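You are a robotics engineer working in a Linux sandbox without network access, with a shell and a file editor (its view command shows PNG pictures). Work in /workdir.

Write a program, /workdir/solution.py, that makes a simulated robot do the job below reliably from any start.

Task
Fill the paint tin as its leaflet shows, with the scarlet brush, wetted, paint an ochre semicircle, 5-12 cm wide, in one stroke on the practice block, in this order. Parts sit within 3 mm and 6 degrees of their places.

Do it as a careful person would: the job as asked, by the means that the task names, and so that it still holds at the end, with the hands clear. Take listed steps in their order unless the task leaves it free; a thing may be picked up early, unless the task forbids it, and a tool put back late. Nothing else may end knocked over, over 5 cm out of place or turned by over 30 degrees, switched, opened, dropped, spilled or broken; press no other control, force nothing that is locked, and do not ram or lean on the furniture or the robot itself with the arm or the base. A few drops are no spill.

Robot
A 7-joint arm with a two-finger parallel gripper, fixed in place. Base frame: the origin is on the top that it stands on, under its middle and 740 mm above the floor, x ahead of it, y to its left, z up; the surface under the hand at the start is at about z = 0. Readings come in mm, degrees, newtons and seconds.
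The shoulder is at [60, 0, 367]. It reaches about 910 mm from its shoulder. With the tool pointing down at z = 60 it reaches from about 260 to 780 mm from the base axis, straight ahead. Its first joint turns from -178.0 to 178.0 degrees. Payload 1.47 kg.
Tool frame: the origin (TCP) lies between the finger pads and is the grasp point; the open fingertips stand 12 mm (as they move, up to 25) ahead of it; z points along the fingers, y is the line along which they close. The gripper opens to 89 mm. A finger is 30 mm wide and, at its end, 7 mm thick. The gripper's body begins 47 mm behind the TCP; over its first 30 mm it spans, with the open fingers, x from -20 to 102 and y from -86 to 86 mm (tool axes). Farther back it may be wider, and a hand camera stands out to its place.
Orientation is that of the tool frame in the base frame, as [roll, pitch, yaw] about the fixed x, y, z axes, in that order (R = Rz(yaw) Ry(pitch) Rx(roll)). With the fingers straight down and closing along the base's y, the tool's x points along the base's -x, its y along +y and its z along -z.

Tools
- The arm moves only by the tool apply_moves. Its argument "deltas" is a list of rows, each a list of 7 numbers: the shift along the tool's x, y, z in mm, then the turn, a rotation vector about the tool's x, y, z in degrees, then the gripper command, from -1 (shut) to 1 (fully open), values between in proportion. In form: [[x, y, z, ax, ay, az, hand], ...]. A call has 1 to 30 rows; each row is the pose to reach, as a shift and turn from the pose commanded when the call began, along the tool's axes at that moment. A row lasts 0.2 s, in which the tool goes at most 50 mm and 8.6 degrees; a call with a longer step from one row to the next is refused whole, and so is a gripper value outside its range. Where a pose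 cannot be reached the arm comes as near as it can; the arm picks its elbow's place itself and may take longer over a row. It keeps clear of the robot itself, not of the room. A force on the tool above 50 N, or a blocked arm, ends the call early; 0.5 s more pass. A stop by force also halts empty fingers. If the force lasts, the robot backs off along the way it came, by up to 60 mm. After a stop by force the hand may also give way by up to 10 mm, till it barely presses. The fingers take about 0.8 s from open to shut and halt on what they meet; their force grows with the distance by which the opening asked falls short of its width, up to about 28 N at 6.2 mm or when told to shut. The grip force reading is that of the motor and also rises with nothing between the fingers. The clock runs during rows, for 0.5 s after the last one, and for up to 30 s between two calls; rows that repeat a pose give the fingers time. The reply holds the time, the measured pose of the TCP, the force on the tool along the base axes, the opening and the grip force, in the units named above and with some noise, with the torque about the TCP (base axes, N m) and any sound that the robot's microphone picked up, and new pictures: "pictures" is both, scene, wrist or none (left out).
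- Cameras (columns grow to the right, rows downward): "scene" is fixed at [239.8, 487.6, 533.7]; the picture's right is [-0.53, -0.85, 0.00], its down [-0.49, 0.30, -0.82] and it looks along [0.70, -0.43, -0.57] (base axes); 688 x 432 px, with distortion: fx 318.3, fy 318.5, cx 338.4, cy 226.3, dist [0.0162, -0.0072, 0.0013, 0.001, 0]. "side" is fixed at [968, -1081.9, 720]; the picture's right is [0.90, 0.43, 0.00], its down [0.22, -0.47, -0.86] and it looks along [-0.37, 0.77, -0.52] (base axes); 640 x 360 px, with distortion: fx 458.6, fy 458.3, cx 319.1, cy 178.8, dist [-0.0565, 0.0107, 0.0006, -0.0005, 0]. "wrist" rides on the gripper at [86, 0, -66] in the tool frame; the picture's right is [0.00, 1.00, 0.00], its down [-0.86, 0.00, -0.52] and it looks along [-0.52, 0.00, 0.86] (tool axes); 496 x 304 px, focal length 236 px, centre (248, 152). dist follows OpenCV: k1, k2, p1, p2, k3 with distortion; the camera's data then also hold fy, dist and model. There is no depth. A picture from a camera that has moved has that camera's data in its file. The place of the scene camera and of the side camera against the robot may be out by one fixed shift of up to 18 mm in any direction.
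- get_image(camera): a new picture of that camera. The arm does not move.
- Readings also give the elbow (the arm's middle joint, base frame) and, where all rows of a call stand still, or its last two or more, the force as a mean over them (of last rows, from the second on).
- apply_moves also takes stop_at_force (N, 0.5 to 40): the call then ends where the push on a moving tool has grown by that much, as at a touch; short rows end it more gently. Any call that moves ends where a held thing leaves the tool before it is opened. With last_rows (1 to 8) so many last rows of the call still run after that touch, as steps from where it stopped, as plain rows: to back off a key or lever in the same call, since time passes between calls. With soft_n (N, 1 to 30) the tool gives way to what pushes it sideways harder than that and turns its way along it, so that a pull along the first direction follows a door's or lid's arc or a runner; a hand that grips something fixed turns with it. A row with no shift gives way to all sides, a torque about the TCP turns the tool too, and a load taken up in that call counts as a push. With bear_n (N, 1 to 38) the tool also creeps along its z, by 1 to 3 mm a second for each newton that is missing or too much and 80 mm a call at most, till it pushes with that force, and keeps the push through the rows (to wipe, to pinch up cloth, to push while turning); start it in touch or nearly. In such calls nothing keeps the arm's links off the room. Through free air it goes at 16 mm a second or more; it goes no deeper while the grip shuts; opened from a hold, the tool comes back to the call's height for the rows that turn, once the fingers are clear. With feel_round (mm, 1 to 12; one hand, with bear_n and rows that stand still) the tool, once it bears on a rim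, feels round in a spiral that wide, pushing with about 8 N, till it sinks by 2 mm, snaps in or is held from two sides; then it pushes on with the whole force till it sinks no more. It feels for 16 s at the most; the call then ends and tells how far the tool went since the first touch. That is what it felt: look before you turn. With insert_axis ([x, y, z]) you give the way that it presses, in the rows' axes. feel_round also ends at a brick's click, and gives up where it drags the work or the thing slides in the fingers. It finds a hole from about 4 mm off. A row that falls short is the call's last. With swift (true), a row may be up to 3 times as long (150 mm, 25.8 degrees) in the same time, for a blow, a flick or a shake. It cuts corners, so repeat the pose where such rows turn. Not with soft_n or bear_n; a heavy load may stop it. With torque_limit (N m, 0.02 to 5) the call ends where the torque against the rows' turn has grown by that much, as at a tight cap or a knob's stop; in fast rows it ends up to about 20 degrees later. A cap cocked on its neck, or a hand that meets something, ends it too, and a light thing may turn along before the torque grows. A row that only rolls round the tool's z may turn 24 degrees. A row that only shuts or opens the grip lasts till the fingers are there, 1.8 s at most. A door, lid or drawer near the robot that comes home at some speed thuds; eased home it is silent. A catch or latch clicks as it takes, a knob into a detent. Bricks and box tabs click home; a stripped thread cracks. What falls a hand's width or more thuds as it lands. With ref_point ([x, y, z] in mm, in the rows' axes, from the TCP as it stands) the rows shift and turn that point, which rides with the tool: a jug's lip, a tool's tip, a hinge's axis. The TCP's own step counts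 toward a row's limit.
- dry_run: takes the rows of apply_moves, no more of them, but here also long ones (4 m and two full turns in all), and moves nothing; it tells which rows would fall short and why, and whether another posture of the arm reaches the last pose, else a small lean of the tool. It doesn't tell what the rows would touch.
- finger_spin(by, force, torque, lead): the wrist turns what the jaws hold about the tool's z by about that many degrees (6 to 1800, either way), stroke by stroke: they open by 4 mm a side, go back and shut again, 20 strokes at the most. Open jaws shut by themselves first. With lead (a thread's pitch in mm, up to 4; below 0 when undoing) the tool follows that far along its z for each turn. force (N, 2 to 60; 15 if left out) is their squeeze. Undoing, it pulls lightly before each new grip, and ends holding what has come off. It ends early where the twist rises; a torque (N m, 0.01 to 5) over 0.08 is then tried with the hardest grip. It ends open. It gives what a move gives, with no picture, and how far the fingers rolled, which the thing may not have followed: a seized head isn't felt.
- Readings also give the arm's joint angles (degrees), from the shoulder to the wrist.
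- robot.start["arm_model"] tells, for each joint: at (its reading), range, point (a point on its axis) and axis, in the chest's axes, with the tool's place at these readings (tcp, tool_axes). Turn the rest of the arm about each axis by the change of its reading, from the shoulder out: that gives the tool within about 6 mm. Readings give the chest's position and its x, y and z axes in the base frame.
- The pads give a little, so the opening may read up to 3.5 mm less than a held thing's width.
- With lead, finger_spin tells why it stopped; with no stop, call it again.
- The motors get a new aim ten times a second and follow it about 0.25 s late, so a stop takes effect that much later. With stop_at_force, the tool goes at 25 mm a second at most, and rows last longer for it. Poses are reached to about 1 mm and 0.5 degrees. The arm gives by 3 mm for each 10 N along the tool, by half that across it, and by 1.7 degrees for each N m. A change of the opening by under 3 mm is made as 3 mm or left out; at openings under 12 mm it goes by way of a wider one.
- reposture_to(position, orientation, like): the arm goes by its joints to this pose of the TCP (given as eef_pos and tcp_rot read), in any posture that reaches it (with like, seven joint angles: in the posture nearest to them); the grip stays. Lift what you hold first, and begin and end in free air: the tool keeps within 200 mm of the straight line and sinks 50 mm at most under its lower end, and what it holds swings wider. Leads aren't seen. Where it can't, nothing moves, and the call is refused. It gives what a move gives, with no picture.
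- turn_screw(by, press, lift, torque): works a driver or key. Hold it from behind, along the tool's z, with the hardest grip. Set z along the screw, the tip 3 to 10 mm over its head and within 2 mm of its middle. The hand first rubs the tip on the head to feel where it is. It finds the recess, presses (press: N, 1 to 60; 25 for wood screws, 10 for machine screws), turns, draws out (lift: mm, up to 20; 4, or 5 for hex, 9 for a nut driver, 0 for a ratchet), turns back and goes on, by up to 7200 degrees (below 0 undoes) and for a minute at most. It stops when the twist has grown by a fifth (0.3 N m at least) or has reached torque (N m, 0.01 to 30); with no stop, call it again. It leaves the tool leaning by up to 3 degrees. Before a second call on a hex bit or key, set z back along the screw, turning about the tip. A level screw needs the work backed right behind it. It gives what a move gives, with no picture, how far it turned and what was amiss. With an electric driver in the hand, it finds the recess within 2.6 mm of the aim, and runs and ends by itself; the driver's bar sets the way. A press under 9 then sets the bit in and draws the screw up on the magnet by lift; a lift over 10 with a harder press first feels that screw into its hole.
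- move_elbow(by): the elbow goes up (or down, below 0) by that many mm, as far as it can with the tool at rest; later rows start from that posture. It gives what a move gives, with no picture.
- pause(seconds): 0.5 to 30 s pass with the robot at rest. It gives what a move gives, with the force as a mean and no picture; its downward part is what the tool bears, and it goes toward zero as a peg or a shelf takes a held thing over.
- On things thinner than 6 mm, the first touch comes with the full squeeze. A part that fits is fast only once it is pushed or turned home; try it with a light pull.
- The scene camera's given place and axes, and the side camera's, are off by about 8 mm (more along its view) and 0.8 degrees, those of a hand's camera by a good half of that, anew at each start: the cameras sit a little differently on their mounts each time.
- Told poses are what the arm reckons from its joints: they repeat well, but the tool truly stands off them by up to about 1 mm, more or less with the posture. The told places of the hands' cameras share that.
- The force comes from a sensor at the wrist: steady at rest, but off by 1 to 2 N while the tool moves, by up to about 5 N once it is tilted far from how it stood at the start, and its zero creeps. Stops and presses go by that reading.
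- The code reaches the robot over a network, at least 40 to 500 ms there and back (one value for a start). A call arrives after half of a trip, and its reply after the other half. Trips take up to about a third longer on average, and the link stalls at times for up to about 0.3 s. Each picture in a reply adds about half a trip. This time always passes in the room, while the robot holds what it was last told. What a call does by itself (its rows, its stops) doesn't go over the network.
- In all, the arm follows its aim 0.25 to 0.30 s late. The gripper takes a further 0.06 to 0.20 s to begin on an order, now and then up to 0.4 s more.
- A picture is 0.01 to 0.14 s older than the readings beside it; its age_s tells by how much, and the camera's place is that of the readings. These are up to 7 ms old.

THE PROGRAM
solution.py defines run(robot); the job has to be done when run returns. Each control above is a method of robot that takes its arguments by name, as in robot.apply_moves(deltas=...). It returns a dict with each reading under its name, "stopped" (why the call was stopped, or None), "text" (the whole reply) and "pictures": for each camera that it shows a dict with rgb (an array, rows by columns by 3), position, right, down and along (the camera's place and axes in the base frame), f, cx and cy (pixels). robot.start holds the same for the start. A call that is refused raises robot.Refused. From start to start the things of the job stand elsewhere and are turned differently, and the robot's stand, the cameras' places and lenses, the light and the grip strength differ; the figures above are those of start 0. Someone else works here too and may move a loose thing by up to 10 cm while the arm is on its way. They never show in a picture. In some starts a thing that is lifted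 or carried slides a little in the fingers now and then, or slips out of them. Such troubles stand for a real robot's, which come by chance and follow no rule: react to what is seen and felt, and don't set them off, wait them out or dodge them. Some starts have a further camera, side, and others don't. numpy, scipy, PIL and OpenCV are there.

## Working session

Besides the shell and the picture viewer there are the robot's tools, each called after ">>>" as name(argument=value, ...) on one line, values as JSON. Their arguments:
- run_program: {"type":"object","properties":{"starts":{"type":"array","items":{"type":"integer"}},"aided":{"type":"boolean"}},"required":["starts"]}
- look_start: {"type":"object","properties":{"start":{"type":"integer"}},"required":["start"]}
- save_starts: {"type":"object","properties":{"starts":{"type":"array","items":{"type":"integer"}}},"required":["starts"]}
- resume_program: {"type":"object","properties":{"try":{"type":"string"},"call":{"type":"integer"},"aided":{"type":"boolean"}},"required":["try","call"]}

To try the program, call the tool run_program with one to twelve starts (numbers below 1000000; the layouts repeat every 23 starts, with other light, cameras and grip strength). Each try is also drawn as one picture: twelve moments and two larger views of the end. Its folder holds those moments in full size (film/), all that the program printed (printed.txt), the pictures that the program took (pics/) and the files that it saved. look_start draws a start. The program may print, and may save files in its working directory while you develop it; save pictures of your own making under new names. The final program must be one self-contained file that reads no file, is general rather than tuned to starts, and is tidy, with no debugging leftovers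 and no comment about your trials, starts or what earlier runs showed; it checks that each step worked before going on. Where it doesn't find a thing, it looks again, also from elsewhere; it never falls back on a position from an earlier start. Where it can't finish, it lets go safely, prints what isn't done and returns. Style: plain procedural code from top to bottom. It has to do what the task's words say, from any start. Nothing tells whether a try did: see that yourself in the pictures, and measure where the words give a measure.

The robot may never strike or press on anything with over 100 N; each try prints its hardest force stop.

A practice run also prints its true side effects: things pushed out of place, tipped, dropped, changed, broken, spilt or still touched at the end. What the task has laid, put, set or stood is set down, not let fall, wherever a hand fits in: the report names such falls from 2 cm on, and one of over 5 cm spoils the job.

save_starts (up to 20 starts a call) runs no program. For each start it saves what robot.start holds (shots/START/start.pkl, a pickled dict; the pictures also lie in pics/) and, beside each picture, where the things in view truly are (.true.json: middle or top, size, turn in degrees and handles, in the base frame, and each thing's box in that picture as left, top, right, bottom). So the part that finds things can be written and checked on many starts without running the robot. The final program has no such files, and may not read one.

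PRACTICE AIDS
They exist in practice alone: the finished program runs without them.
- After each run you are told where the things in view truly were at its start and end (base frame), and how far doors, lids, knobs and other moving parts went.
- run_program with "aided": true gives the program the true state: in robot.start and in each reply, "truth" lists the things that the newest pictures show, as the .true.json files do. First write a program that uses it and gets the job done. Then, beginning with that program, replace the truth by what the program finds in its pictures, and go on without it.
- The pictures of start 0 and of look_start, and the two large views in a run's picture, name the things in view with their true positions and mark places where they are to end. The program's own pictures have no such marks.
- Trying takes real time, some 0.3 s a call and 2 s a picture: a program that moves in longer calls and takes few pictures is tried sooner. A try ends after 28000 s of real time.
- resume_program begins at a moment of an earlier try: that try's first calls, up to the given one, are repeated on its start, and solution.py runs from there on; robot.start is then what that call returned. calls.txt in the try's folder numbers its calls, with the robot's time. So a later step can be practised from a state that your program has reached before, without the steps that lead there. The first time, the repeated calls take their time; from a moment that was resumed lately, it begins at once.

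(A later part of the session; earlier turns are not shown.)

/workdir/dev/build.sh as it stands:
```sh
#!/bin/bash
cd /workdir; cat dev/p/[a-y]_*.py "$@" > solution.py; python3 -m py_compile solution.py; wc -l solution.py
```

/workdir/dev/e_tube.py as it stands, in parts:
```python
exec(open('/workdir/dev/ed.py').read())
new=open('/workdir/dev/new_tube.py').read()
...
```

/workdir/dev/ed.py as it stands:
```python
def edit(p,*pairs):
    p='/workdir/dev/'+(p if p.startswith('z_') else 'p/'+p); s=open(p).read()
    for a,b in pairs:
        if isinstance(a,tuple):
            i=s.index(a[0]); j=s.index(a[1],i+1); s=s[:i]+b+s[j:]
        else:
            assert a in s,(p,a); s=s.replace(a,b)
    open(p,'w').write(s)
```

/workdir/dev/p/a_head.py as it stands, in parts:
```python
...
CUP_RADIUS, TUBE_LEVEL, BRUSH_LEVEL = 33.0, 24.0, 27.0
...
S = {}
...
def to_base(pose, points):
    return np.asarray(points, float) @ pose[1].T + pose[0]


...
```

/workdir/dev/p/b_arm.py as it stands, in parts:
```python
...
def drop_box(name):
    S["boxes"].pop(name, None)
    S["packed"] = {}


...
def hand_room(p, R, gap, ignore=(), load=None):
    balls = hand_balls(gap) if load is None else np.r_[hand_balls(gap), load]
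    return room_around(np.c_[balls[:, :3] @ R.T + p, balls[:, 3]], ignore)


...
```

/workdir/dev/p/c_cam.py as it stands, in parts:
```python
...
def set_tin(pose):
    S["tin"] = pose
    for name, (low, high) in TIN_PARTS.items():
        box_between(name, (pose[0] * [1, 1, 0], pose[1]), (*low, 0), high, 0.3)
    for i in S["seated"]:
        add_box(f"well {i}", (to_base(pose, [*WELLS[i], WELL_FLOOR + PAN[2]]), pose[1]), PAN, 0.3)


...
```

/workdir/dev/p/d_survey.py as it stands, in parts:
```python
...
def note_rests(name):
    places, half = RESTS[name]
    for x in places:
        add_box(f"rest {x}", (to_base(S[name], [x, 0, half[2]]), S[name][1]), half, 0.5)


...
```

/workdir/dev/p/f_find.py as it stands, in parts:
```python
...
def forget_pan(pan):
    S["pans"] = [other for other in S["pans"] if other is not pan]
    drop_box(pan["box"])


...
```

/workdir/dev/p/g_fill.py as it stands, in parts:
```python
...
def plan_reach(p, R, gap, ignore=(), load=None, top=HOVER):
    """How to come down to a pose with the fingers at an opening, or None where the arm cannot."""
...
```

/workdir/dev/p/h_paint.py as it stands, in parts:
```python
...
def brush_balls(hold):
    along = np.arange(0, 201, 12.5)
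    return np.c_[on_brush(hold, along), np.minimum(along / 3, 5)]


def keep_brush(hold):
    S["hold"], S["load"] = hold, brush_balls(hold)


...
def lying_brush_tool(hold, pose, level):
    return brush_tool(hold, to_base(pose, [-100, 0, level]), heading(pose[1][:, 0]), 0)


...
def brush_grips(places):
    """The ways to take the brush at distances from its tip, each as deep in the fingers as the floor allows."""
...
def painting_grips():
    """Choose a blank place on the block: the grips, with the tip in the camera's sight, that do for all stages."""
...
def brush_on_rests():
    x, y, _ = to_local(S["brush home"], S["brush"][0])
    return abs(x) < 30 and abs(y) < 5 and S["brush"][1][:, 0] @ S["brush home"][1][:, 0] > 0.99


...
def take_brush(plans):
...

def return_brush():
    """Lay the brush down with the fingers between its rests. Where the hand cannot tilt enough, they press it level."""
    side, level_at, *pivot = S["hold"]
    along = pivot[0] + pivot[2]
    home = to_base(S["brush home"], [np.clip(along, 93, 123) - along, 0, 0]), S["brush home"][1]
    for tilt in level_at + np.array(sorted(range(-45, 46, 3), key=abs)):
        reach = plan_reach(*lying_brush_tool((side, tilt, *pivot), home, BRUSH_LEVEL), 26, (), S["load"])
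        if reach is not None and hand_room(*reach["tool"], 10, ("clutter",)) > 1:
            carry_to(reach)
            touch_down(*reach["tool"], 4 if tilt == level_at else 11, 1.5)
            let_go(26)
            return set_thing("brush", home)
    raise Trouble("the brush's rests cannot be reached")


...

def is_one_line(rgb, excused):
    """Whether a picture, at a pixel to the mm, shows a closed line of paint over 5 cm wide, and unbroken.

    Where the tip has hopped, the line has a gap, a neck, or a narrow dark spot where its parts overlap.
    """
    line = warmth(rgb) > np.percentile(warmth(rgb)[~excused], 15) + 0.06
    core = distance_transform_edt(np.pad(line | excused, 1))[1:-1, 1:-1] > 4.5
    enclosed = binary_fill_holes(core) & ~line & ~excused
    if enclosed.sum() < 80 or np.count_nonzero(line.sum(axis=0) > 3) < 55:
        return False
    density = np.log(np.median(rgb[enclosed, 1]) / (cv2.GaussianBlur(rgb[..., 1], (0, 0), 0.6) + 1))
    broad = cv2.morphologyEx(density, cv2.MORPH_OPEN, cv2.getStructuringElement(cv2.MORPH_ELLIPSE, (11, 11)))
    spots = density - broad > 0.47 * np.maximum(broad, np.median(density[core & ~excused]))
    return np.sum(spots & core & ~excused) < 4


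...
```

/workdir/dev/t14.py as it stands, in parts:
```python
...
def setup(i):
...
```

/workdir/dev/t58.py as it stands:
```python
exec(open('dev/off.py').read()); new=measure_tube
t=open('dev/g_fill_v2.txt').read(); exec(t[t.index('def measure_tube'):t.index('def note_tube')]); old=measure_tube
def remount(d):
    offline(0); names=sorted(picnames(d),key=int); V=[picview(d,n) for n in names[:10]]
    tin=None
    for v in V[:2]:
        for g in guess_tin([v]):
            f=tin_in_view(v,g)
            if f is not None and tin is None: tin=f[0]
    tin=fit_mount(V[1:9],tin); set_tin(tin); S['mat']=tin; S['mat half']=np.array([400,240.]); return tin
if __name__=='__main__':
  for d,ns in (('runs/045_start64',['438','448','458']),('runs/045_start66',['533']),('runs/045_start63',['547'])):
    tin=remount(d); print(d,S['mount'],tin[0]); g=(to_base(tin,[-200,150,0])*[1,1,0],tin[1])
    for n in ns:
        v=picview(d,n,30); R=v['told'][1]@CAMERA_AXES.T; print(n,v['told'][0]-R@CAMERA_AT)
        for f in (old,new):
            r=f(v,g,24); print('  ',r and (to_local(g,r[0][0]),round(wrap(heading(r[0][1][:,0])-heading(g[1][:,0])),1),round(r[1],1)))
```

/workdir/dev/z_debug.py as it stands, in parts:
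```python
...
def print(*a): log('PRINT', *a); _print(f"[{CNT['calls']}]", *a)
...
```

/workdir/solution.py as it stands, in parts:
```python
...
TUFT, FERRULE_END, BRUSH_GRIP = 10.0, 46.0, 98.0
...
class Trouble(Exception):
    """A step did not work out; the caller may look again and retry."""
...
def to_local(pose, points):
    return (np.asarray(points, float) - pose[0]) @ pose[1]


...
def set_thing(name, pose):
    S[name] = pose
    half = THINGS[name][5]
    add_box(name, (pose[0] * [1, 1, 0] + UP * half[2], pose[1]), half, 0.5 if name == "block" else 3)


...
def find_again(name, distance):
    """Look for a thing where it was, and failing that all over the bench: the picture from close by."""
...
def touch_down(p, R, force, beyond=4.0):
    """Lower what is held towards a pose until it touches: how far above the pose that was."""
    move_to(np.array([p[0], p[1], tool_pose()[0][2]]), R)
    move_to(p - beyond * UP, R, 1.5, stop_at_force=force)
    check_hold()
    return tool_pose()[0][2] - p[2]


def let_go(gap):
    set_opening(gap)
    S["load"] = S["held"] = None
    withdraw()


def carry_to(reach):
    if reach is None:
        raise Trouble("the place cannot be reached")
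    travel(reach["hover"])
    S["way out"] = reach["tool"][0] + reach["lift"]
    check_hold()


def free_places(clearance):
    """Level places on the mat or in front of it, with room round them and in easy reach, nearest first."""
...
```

View /workdir/v/a.png

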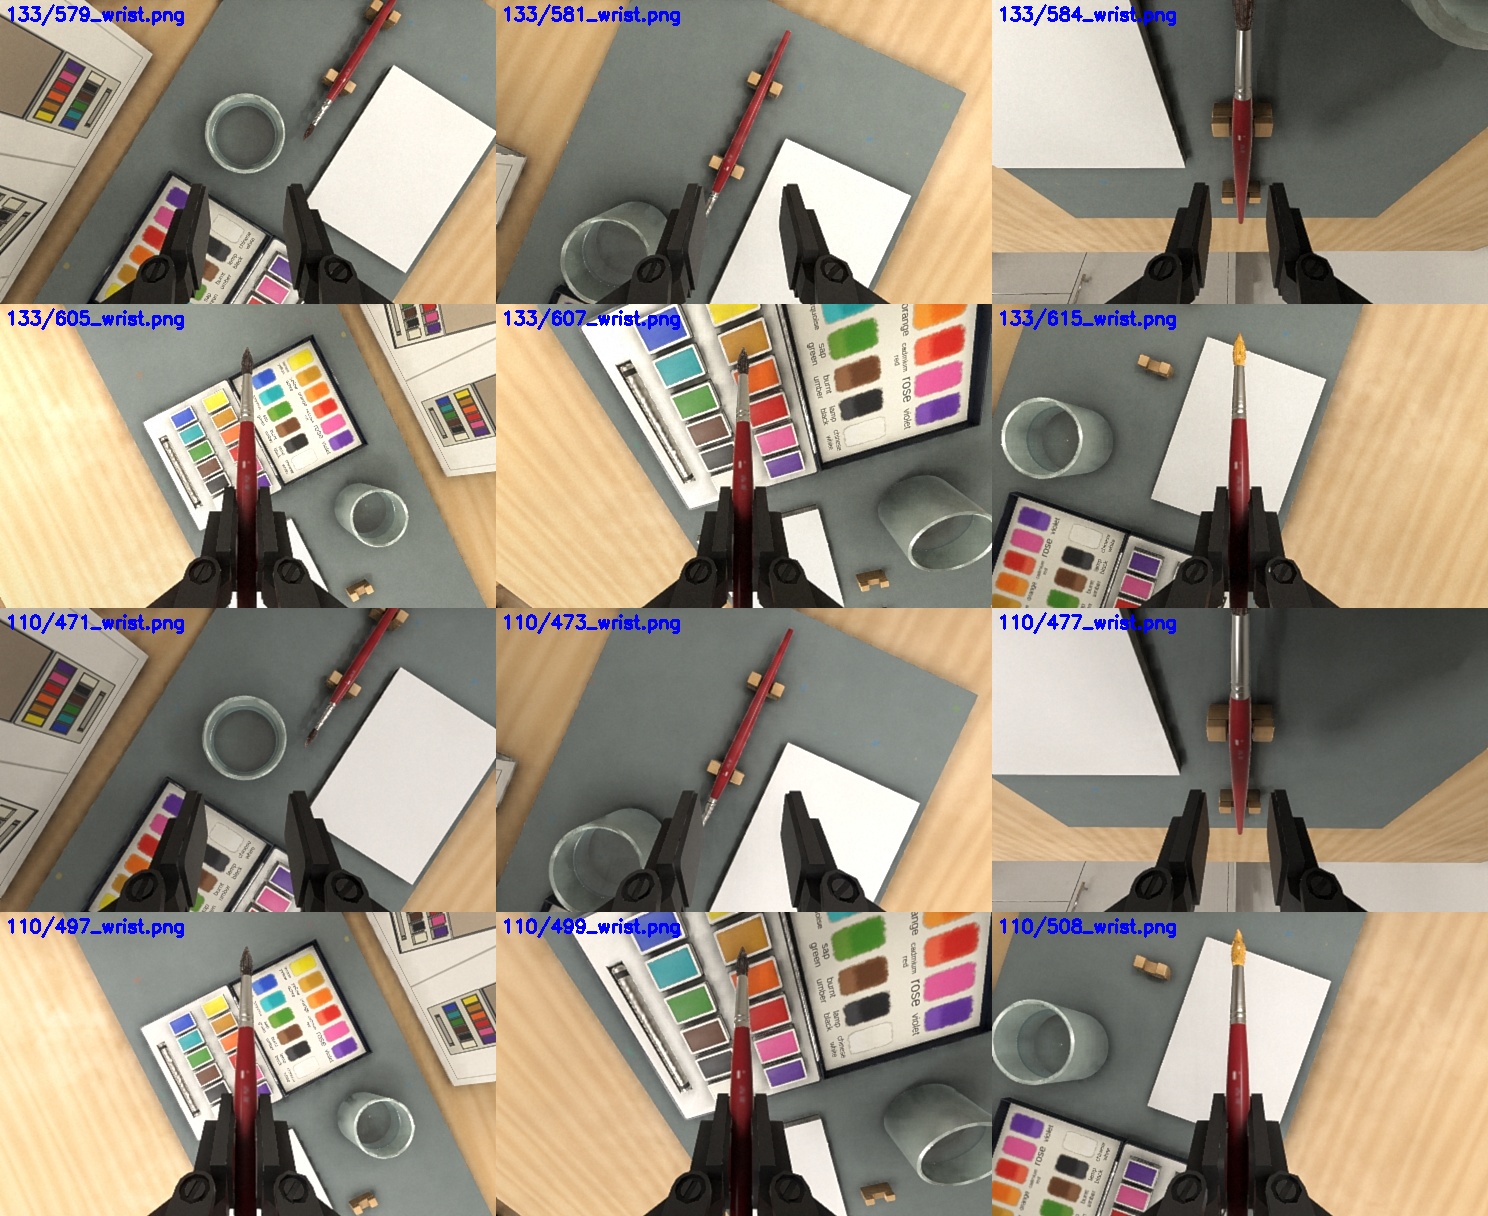

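```bash
cd /workdir && cat > dev/t94.py <<'E'
__name__='x'; exec(open('dev/t14.py').read())
np.set_printoptions(suppress=True, precision=1, linewidth=200)
i=int(sys.argv[1]); setup(i)
for p in list(S['pans']): forget_pan(p)
S['seated']=set(range(12)); set_tin(S['tin']); drop_box('tube'); note_rests('brush'); S['brush home']=S['brush']
plan=min(painting_grips(),key=lambda p:p["cost"]); drop_box('brush'); print(plan['hold'], S['brush'][0], S['shoulder'])
side,_,aside,ahead,lever=plan['hold']
for dl in (-14,-10,-6,-3,0,3,6,10):
    level_at=-24; keep_brush((side,level_at,aside,ahead,lever+dl)); pivot=S['hold'][2:]
    along = pivot[0] + pivot[2]
    home = to_base(S["brush home"], [np.clip(along, 93, 123) - along, 0, 0]), S["brush home"][1]
    out=[]
    for tilt in level_at + np.arange(-45,46,3):
        tool=lying_brush_tool((side, tilt, *pivot), home, BRUSH_LEVEL)
        r=plan_reach(*tool, 26, (), S["load"])
        h=hand_room(*tool,26,('clutter',)); h10=hand_room(*tool,10,('clutter',))
        if h>-3: out.append(f"{tilt}:{'OK' if r and h10>1 else 'r' if r else '-'}({h:.1f},{h10:.1f},{np.linalg.norm(tool[0]-247*tool[1][:,2]-S['shoulder']):.0f})")
    print(dl,round(along,1),' '.join(out))
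E
python3 dev/t94.py 18
```

```text
(180, -22, 11.333333333333334, 13.21, 86.66666666666667) [780. 328.   0.] [ 59.9  -0.1 366.8]
-14 84.0 -24:-(-0.4,-0.4,696) -21:OK(1.8,1.8,707) -18:-(2.1,2.0,718) -15:-(2.1,2.0,729) -12:-(2.1,2.0,741) -9:-(2.2,2.1,752) -6:-(2.3,2.2,764) -3:-(2.4,2.3,777) 0:-(2.5,2.5,789) 3:-(1.2,1.1,801) 6:-(-0.1,-0.2,814) 9:-(-1.4,-1.5,826) 12:-(-2.6,-2.7,839)
-10 88.0 -24:-(-0.4,-0.4,696) -21:OK(1.8,1.8,707) -18:-(2.1,2.0,718) -15:-(2.1,2.0,729) -12:-(2.1,2.0,741) -9:-(2.2,2.1,752) -6:-(2.3,2.2,764) -3:-(2.4,2.3,777) 0:-(2.5,2.5,789) 3:-(1.2,1.1,801) 6:-(-0.1,-0.2,814) 9:-(-1.4,-1.5,826) 12:-(-2.6,-2.7,839)
-6 92.0 -24:-(-0.4,-0.4,696) -21:OK(1.8,1.8,707) -18:-(2.1,2.0,718) -15:-(2.1,2.0,729) -12:-(2.1,2.0,741) -9:-(2.2,2.1,752) -6:-(2.3,2.2,764) -3:-(2.4,2.3,777) 0:-(2.5,2.5,789) 3:-(1.2,1.1,801) 6:-(-0.1,-0.2,814) 9:-(-1.4,-1.5,826) 12:-(-2.6,-2.7,839)
-3 95.0 -24:-(-0.4,-0.4,698) -21:OK(2.1,2.0,709) -18:-(2.1,2.0,719) -15:-(2.1,2.0,731) -12:-(2.1,2.0,742) -9:-(2.2,2.1,754) -6:-(2.3,2.2,766) -3:-(2.4,2.3,778) 0:-(2.6,2.5,791) 3:-(1.2,1.1,803) 6:-(-0.1,-0.2,816) 9:-(-1.4,-1.5,828) 12:-(-2.6,-2.7,841)
0 98.0 -24:-(-0.4,-0.4,701) -21:OK(2.1,2.0,711) -18:-(2.1,2.0,722) -15:-(2.1,2.0,733) -12:-(2.1,2.0,745) -9:-(2.2,2.1,757) -6:-(2.3,2.2,769) -3:-(2.4,2.3,781) 0:-(2.6,2.5,794) 3:-(1.2,1.1,806) 6:-(-0.1,-0.2,818) 9:-(-1.4,-1.5,831) 12:-(-2.6,-2.7,843)
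3 101.0 -24:-(-0.4,-0.4,703) -21:OK(2.1,2.0,714) -18:-(2.1,2.0,725) -15:-(2.1,2.0,736) -12:-(2.1,2.0,748) -9:-(2.2,2.1,760) -6:-(2.3,2.2,772) -3:-(2.4,2.3,784) 0:-(2.6,2.5,796) 3:-(1.2,1.1,809) 6:-(-0.1,-0.2,821) 9:-(-1.4,-1.5,834) 12:-(-2.6,-2.7,846)
6 104.0 -24:-(-0.4,-0.4,706) -21:-(2.1,2.0,716) -18:-(2.1,2.0,727) -15:-(2.1,2.0,739) -12:-(2.1,2.0,750) -9:-(2.2,2.1,762) -6:-(2.3,2.2,774) -3:-(2.4,2.3,787) 0:-(2.6,2.5,799) 3:-(1.2,1.1,811) 6:-(-0.1,-0.2,824) 9:-(-1.4,-1.5,836) 12:-(-2.6,-2.7,849)
10 108.0 -24:-(-0.4,-0.4,709) -21:-(2.1,2.0,720) -18:-(2.1,2.0,731) -15:-(2.1,2.0,742) -12:-(2.1,2.0,754) -9:-(2.2,2.1,766) -6:-(2.3,2.2,778) -3:-(2.4,2.3,790) 0:-(2.6,2.5,803) 3:-(1.2,1.1,815) 6:-(-0.1,-0.2,828) 9:-(-1.4,-1.5,840) 12:-(-2.6,-2.7,853)
```

```bash
cd /workdir && python3 - <<'E'
exec(open('/workdir/dev/ed.py').read())
edit('h_paint.py',(('def return_brush():','def is_one_line('),'''def plan_laying(hold, pose, level):
    """How to lay the brush down at a pose, or None. Where the hand cannot tilt enough, it is pressed level there."""
    side, level_at, *pivot = hold
    for lean in sorted(range(-45, 46), key=abs):
        tool = lying_brush_tool((side, level_at + lean, *pivot), pose, level)
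        reach = plan_reach(*tool, 26, ("brush",), brush_balls(hold))
        if reach is not None and hand_room(*tool, 10, ("clutter", "brush")) > 1:
            return {**reach, "pose": pose, "force": 11 if lean else 4}
    return None


def plan_return(hold):
    """How to lay the brush on its rests with the fingers between them, or None."""
    along = hold[2] + hold[4]
    home = to_base(S["brush home"], [np.clip(along, 93, 123) - along, 0, 0]), S["brush home"][1]
    return plan_laying(hold, home, BRUSH_LEVEL)


def return_brush():
    """Lay the brush on its rests; where its hold does not allow that, on a free place, to be taken anew."""
    plan = plan_return(S["hold"])
    for place in free_places(100):
        plan = plan or plan_laying(S["hold"], (place * [1, 1, 0], S["brush home"][1]), place[2] + 15)
    carry_to(plan)
    touch_down(*plan["tool"], plan["force"], 1.5)
    let_go(26)
    set_thing("brush", plan["pose"])


def put_brush_away():
    """See that the brush lies on its rests, and put it there if it does not."""
    find_again("brush", 200)
    if brush_on_rests():
        return True
    take_brush([plan for plan in brush_grips([BRUSH_GRIP, 72, 130]) if plan_return(plan["hold"])])
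    return_brush()
    return False


'''))
E
dev/build.sh; awk 'length>120' solution.py
cat > dev/t95.py <<'E'
__name__='x'; exec(open('dev/t14.py').read())
np.set_printoptions(suppress=True, precision=0, linewidth=200)
for i in map(int,sys.argv[1:]):
    setup(i)
    for p in list(S['pans']): forget_pan(p)
    S['seated']=set(range(12)); set_tin(S['tin']); note_rests('tube'); drop_box('tube'); note_rests('brush'); S['brush home']=S['brush']
    plan=min(painting_grips(),key=lambda p:p["cost"]); drop_box('brush'); side,_,aside,ahead,lever=plan['hold']; out=[]
    for la in (45,39,-20.5,-24,-27.5,-31):
        out.append(f'{la}:'+''.join('.' if plan_return((side,la,aside,ahead,lever+d)) else 'X' for d in (-10,0,4,10)))
    P=free_places(100); t=time.time(); res=[]
    for la in (45,-24):
        hold=(side,la,aside,ahead,lever); pl=None
        for k,place in enumerate(P):
            pl=plan_laying(hold,(place*[1,1,0],S['brush home'][1]),place[2]+15)
            if pl: break
        if pl is None: res.append('NO PLACE'); continue
        set_thing('brush',pl['pose']); G=brush_grips([BRUSH_GRIP,72,130]); ok=[g for g in G if plan_return(g['hold'])]; drop_box('brush')
        res.append(f"k{k} {to_local(S['tin'],pl['pose'][0])[:2]} z{place[2]:.0f} f{pl['force']} grips {len(ok)}/{len(G)}")
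    print(i,' '.join(out),'| places',len(P),' | '.join(res),round(time.time()-t),'s',flush=True)
E
(python3 dev/t95.py 0 1 3 4 6 8 9 10 > /tmp/o1 & python3 dev/t95.py 18 11 12 14 15 19 20 > /tmp/o2; wait); cat /tmp/o1 /tmp/o2
```

```text
2277 solution.py
0 45:XXXX 39:XXXX -20.5:.... -24:.... -27.5:.... -31:.... | places 29 k28 [-200.   35.] z12 f11 grips 30/30 | k0 [  20. -185.] z0 f4 grips 24/24 3 s
1 45:XXXX 39:XXXX -20.5:.... -24:.... -27.5:.... -31:.... | places 31 k28 [-200.   35.] z12 f11 grips 22/22 | k0 [ -20. -185.] z0 f4 grips 25/25 3 s
3 45:.... 39:.... -20.5:.... -24:.... -27.5:.... -31:.... | places 28 k0 [  20. -185.] z0 f11 grips 15/15 | k0 [  20. -185.] z0 f4 grips 15/15 1 s
4 45:.... 39:.... -20.5:.... -24:.... -27.5:.... -31:.... | places 27 k0 [   0. -185.] z0 f11 grips 15/15 | k0 [   0. -185.] z0 f4 grips 15/15 1 s
6 45:.... 39:.... -20.5:.... -24:.... -27.5:.... -31:.... | places 31 k0 [ -20. -185.] z0 f11 grips 15/15 | k0 [ -20. -185.] z0 f4 grips 15/15 1 s
8 45:.... 39:.... -20.5:.... -24:.... -27.5:.... -31:.... | places 24 k0 [ -60. -185.] z0 f11 grips 15/15 | k0 [ -60. -185.] z0 f4 grips 15/15 1 s
9 45:.... 39:.... -20.5:.... -24:.... -27.5:.... -31:.... | places 33 k0 [ -40. -185.] z0 f11 grips 15/15 | k0 [ -40. -185.] z0 f4 grips 15/15 1 s
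10 45:.... 39:.... -20.5:.... -24:.... -27.5:.... -31:.... | places 19 k0 [   0. -185.] z0 f11 grips 15/15 | k0 [   0. -185.] z0 f4 grips 15/15 1 s
18 45:XXXX 39:XXXX -20.5:.... -24:.... -27.5:.... -31:.... | places 32 k0 [-200.   35.] z12 f11 grips 21/21 | k0 [-200.   35.] z12 f11 grips 21/21 2 s
11 45:.... 39:.... -20.5:.... -24:.... -27.5:.... -31:.... | places 33 k0 [-200.   35.] z12 f11 grips 30/30 | k0 [-200.   35.] z12 f4 grips 30/30 1 s
12 45:XXXX 39:XXXX -20.5:.... -24:.... -27.5:.... -31:.... | places 29 k28 [-200.   35.] z12 f11 grips 30/30 | k0 [ -20. -185.] z0 f4 grips 24/24 3 s
14 45:.... 39:.... -20.5:.... -24:.... -27.5:.... -31:.... | places 26 k0 [ -20. -185.] z0 f11 grips 15/15 | k0 [ -20. -185.] z0 f4 grips 15/15 1 s
15 45:.... 39:.... -20.5:.... -24:.... -27.5:.... -31:.... | places 17 k0 [   0. -185.] z0 f11 grips 15/15 | k0 [   0. -185.] z0 f4 grips 15/15 1 s
19 45:.... 39:.... -20.5:.... -24:.... -27.5:.... -31:.... | places 30 k0 [ -40. -185.] z0 f11 grips 15/15 | k0 [ -40. -185.] z0 f4 grips 15/15 1 s
20 45:.... 39:.... -20.5:.... -24:.... -27.5:.... -31:.... | places 28 k0 [ -40. -185.] z0 f11 grips 15/15 | k0 [ -40. -185.] z0 f4 grips 15/15 1 s
```

```bash
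cd /workdir && cat > dev/z_fb.py <<'E'


_stroke, _plan_return, _laying, FORCED = make_stroke, plan_return, plan_laying, {"stroke": 0, "return": 0}
def make_stroke():
    FORCED["stroke"] += 1
    if FORCED["stroke"] == 1:
        raise Trouble("forced trouble with the steep hold")
    _stroke()
    FORCED["return"] = 1
def plan_return(hold):
    if FORCED["return"]:
        FORCED["return"] = 0
        print("forced: rests out of reach")
        return None
    return _plan_return(hold)
_touch = touch_down
def touch_down(p, R, force, beyond=4.0):
    r = _touch(p, R, force, beyond)
    if S["held"] == "brush":
        print("touch", round(S["now"]["time"]), np.round(p), "force", force, "high", round(r, 1), "hold", np.round(S["hold"]), "tilt", round(np.degrees(np.arccos(-R[2, 2]))))
    return r
E
dev/build.sh dev/z_fb.py
```

```text
2298 solution.py
```

>>> run_program(starts=[133,115,131], aided=true)

```text
start 133: the program ran to its end; ended at 1333 s after 586 calls; force stops 0; side effects: none; picture: runs/084_start133/film.png
truly, at the start (base frame, mm): studio paint tin middle [505.0, 238.0, 17.0], turned 0.0 degrees; lemon yellow whole pan middle [273.0, 193.0, 18.0], turned 37.0 degrees; yellow ochre whole pan middle [137.0, 220.0, 18.0], turned -92.0 degrees; orange whole pan middle [385.0, 371.0, 18.0], turned 55.0 degrees; cadmium red whole pan middle [136.0, 275.0, 18.0], turned 65.0 degrees; rose whole pan middle [402.0, 134.0, 10.0], turned 65.0 degrees; violet whole pan middle [336.0, 213.0, 18.0], turned -174.0 degrees; cobalt blue whole pan middle [110.0, 341.0, 18.0], turned -176.0 degrees; turquoise whole pan middle [352.0, -43.0, 6.0], turned -135.0 degrees; sap green whole pan middle [671.0, 99.0, 6.0], turned 16.0 degrees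; burnt umber whole pan middle [461.0, 127.0, 6.0], turned -23.0 degrees; lamp black whole pan middle [211.0, 155.0, 18.0], turned 84.0 degrees; chinese white whole pan middle [329.0, 351.0, 18.0], turned -114.0 degrees; travel brush tube middle [305.0, 388.0, 24.0], turned 0.0 degrees; scarlet brush middle [780.0, 327.0, 27.0], turned 180.0 degrees; practice block middle [710.0, 227.0, 16.0], turned 0.0 degrees
truly, at the end (base frame, mm): studio paint tin middle [505.0, 238.0, 17.0], turned 0.0 degrees; lemon yellow whole pan middle [446.0, 273.0, 22.0], turned 180.0 degrees; yellow ochre whole pan middle [469.0, 274.0, 22.0], turned 0.0 degrees; orange whole pan middle [493.0, 273.0, 22.0], turned 180.0 degrees; cadmium red whole pan middle [516.0, 273.0, 22.0], turned 0.0 degrees; rose whole pan middle [541.0, 273.0, 22.0], turned 180.0 degrees; violet whole pan middle [565.0, 273.0, 22.0], turned -180.0 degrees; cobalt blue whole pan middle [446.0, 227.0, 22.0], turned 0.0 degrees; turquoise whole pan middle [469.0, 227.0, 22.0], turned 0.0 degrees; sap green whole pan middle [493.0, 227.0, 22.0], turned -180.0 degrees; burnt umber whole pan middle [517.0, 227.0, 22.0], turned -180.0 degrees; lamp black whole pan middle [541.0, 227.0, 22.0], turned 0.0 degrees; chinese white whole pan middle [564.0, 227.0, 22.0], turned -180.0 degrees; travel brush tube middle [505.0, 192.0, 21.0], turned 0.0 degrees; scarlet brush middle [780.0, 326.0, 27.0], turned 92.0 degrees; practice block middle [710.0, 227.0, 16.0], turned 0.0 degrees
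Trying again: the pan did not show as it was
touch 1031 [544. 246.  95.] force 2 high -0.3 hold [180.  45.  11.  13.  87.] tilt 5
Trying again: forced trouble with the steep hold
touch 1072 [442.  52.  29.] force 11 high -1.6 hold [180.  39.  11.  13.  87.] tilt 5
touch 1124 [771. 326.  53.] force 11 high 0.8 hold [ 0.  0. 15. 22. 83.] tilt 20
touch 1218 [546. 245.  97.] force 2 high 0.3 hold [180.  45.  11.  13.  90.] tilt 5
forced: rests out of reach
touch 1275 [561.  52.  32.] force 4 high -1.1 hold [180. -24.  11.  13.  90.] tilt 24
touch 1322 [771. 326.  53.] force 11 high -0.8 hold [ 0.  0. 15. 22. 83.] tilt 20
The tin is filled and the semicircle is painted.

start 115: the program ran to its end; ended at 1157 s after 570 calls; force stops 0; side effects: none; picture: runs/084_start115/film.png
truly, at the start (base frame, mm): studio paint tin middle [501.0, -149.0, 17.0], turned -45.0 degrees; lemon yellow whole pan middle [238.0, 6.0, 18.0], turned -120.0 degrees; yellow ochre whole pan middle [226.0, 84.0, 18.0], turned 141.0 degrees; orange whole pan middle [423.0, 45.0, 18.0], turned -73.0 degrees; cadmium red whole pan middle [348.0, 174.0, 18.0], turned 84.0 degrees; rose whole pan middle [233.0, -52.0, 6.0], turned 75.0 degrees; violet whole pan middle [253.0, -119.0, 6.0], turned -110.0 degrees; cobalt blue whole pan middle [371.0, 127.0, 18.0], turned -123.0 degrees; turquoise whole pan middle [346.0, -29.0, 18.0], turned -84.0 degrees; sap green whole pan middle [408.0, -73.0, 18.0], turned -130.0 degrees; burnt umber whole pan middle [418.0, -207.0, 6.0], turned 23.0 degrees; lamp black whole pan middle [482.0, -267.0, 6.0], turned -143.0 degrees; chinese white whole pan middle [644.0, 14.0, 18.0], turned 107.0 degrees; travel brush tube middle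 [468.0, 99.0, 24.0], turned -45.0 degrees; scarlet brush middle [759.0, -281.0, 27.0], turned 135.0 degrees; practice block middle [638.0, -302.0, 16.0], turned -45.0 degrees
truly, at the end (base frame, mm): studio paint tin middle [502.0, -149.0, 17.0], turned -45.0 degrees; lemon yellow whole pan middle [486.0, -81.0, 22.0], turned -45.0 degrees; yellow ochre whole pan middle [503.0, -98.0, 22.0], turned -45.0 degrees; orange whole pan middle [519.0, -115.0, 22.0], turned -45.0 degrees; cadmium red whole pan middle [536.0, -132.0, 22.0], turned -45.0 degrees; rose whole pan middle [553.0, -149.0, 22.0], turned -45.0 degrees; violet whole pan middle [569.0, -165.0, 22.0], turned -46.0 degrees; cobalt blue whole pan middle [453.0, -113.0, 22.0], turned -45.0 degrees; turquoise whole pan middle [470.0, -130.0, 22.0], turned -45.0 degrees; sap green whole pan middle [487.0, -148.0, 22.0], turned -45.0 degrees; burnt umber whole pan middle [503.0, -164.0, 22.0], turned -45.0 degrees; lamp black whole pan middle [520.0, -181.0, 22.0], turned -45.0 degrees; chinese white whole pan middle [537.0, -198.0, 22.0], turned -45.0 degrees; travel brush tube middle [468.0, -180.0, 21.0], turned -45.0 degrees; scarlet brush middle [756.0, -279.0, 27.0], turned 136.0 degrees; practice block middle [638.0, -302.0, 16.0], turned -45.0 degrees
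touch 874 [426. -71.  97.] force 2 high -1.2 hold [180.  45.  12.  13.  89.] tilt 5
Trying again: forced trouble with the steep hold
touch 909 [388.  17.  40.] force 11 high -1.2 hold [180.  38.  12.  13.  89.] tilt 3
touch 958 [ 754. -278.   51.] force 11 high 2.5 hold [180.   0.  15.  22.  83.] tilt 10
touch 1052 [425. -70.  98.] force 2 high -2.0 hold [180.  45.  12.  13.  91.] tilt 5
forced: rests out of reach
touch 1108 [ 410. -318.   32.] force 4 high -0.8 hold [180. -26.  12.  13.  90.] tilt 26
touch 1148 [ 754. -278.   51.] force 11 high 2.5 hold [ 0.  0. 15. 22. 83.] tilt 10
The tin is filled and the semicircle is painted.

start 131: the program ran to its end; ended at 1080 s after 525 calls; force stops 0; side effects: none; picture: runs/084_start131/film.png
truly, at the start (base frame, mm): studio paint tin middle [230.0, 310.0, 17.0], turned -90.0 degrees; lemon yellow whole pan middle [256.0, 654.0, 18.0], turned 124.0 degrees; yellow ochre whole pan middle [117.0, 274.0, 6.0], turned 175.0 degrees; orange whole pan middle [454.0, 400.0, 18.0], turned 172.0 degrees; cadmium red whole pan middle [412.0, 589.0, 18.0], turned 127.0 degrees; rose whole pan middle [203.0, 460.0, 18.0], turned -7.0 degrees; violet whole pan middle [48.0, 567.0, 6.0], turned -6.0 degrees; cobalt blue whole pan middle [264.0, 421.0, 18.0], turned 97.0 degrees; turquoise whole pan middle [251.0, 610.0, 18.0], turned -96.0 degrees; sap green whole pan middle [197.0, 659.0, 18.0], turned 137.0 degrees; burnt umber whole pan middle [158.0, 504.0, 18.0], turned -78.0 degrees; lamp black whole pan middle [96.0, 585.0, 6.0], turned 129.0 degrees; chinese white whole pan middle [446.0, 498.0, 18.0], turned -20.0 degrees; travel brush tube middle [380.0, 510.0, 24.0], turned -90.0 degrees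; scarlet brush middle [320.0, 35.0, 27.0], turned 90.0 degrees; practice block middle [220.0, 105.0, 16.0], turned -90.0 degrees
truly, at the end (base frame, mm): studio paint tin middle [230.0, 309.0, 17.0], turned -90.0 degrees; lemon yellow whole pan middle [265.0, 369.0, 22.0], turned 90.0 degrees; yellow ochre whole pan middle [266.0, 345.0, 22.0], turned -90.0 degrees; orange whole pan middle [265.0, 321.0, 22.0], turned 90.0 degrees; cadmium red whole pan middle [265.0, 297.0, 22.0], turned -90.0 degrees; rose whole pan middle [266.0, 273.0, 22.0], turned -90.0 degrees; violet whole pan middle [265.0, 250.0, 22.0], turned -89.0 degrees; cobalt blue whole pan middle [219.0, 368.0, 22.0], turned -90.0 degrees; turquoise whole pan middle [219.0, 345.0, 22.0], turned -89.0 degrees; sap green whole pan middle [219.0, 321.0, 22.0], turned 90.0 degrees; burnt umber whole pan middle [219.0, 297.0, 22.0], turned 90.0 degrees; lamp black whole pan middle [220.0, 273.0, 22.0], turned 90.0 degrees; chinese white whole pan middle [220.0, 249.0, 22.0], turned 90.0 degrees; travel brush tube middle [184.0, 310.0, 20.0], turned -90.0 degrees; scarlet brush middle [319.0, 40.0, 27.0], turned 90.0 degrees; practice block middle [220.0, 105.0, 16.0], turned -90.0 degrees
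touch 805 [251. 424.  94.] force 2 high -0.0 hold [180.  45.  15.  13.  85.] tilt 5
Trying again: forced trouble with the steep hold
touch 848 [319.  34.  40.] force 11 high 2.9 hold [180.  39.  15.  13.  85.] tilt 2
touch 945 [251. 424.  93.] force 2 high 0.2 hold [180.  45.  15.  13.  84.] tilt 5
forced: rests out of reach
touch 1010 [ 45. 356.  33.] force 4 high -1.1 hold [180. -24.  15.  13.  84.] tilt 24
Trying again: the brush is no longer as it was
touch 1071 [319.  36.  49.] force 4 high -0.2 hold [180.   0.  15.  22.  83.] tilt 0
The tin is filled and the semicircle is painted.
```

```bash
cd /workdir && dev/build.sh && cp solution.py dev/sol_v8.py; python3 - <<'E'
import cv2, numpy as np
ims=[cv2.imread(f'/workdir/runs/084_start{i}/film.png')[600:] for i in (133,115,131)]
cv2.imwrite('/workdir/v/c.png',np.vstack(ims))
E
python3 dev/review.py 083
```

```text
2277 solution.py
113 figures (w x h mm): [(74.0, 45.0)] rgb [228. 175.  77.]
124 figures (w x h mm): [(75.0, 46.0)] rgb [203. 162.  73.]
126 figures (w x h mm): [(77.0, 46.0)] rgb [201. 174. 104.]
127 figures (w x h mm): [(75.0, 44.5)] rgb [206. 168.  81.]
128 figures (w x h mm): [(75.5, 47.0)] rgb [212. 170.  86.]
129 figures (w x h mm): [(80.0, 48.5)] rgb [170. 122.  32.]
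130 figures (w x h mm): [(76.0, 46.5)] rgb [207. 155.  65.]
131 figures (w x h mm): [(75.5, 47.5)] rgb [203. 174.  98.]
132 figures (w x h mm): [(77.5, 47.5)] rgb [208. 136.  32.]
133 not done
134 figures (w x h mm): [(75.0, 47.0)] rgb [228. 184.  95.]
135 figures (w x h mm): [(78.5, 48.0)] rgb [214. 155.  51.]
```

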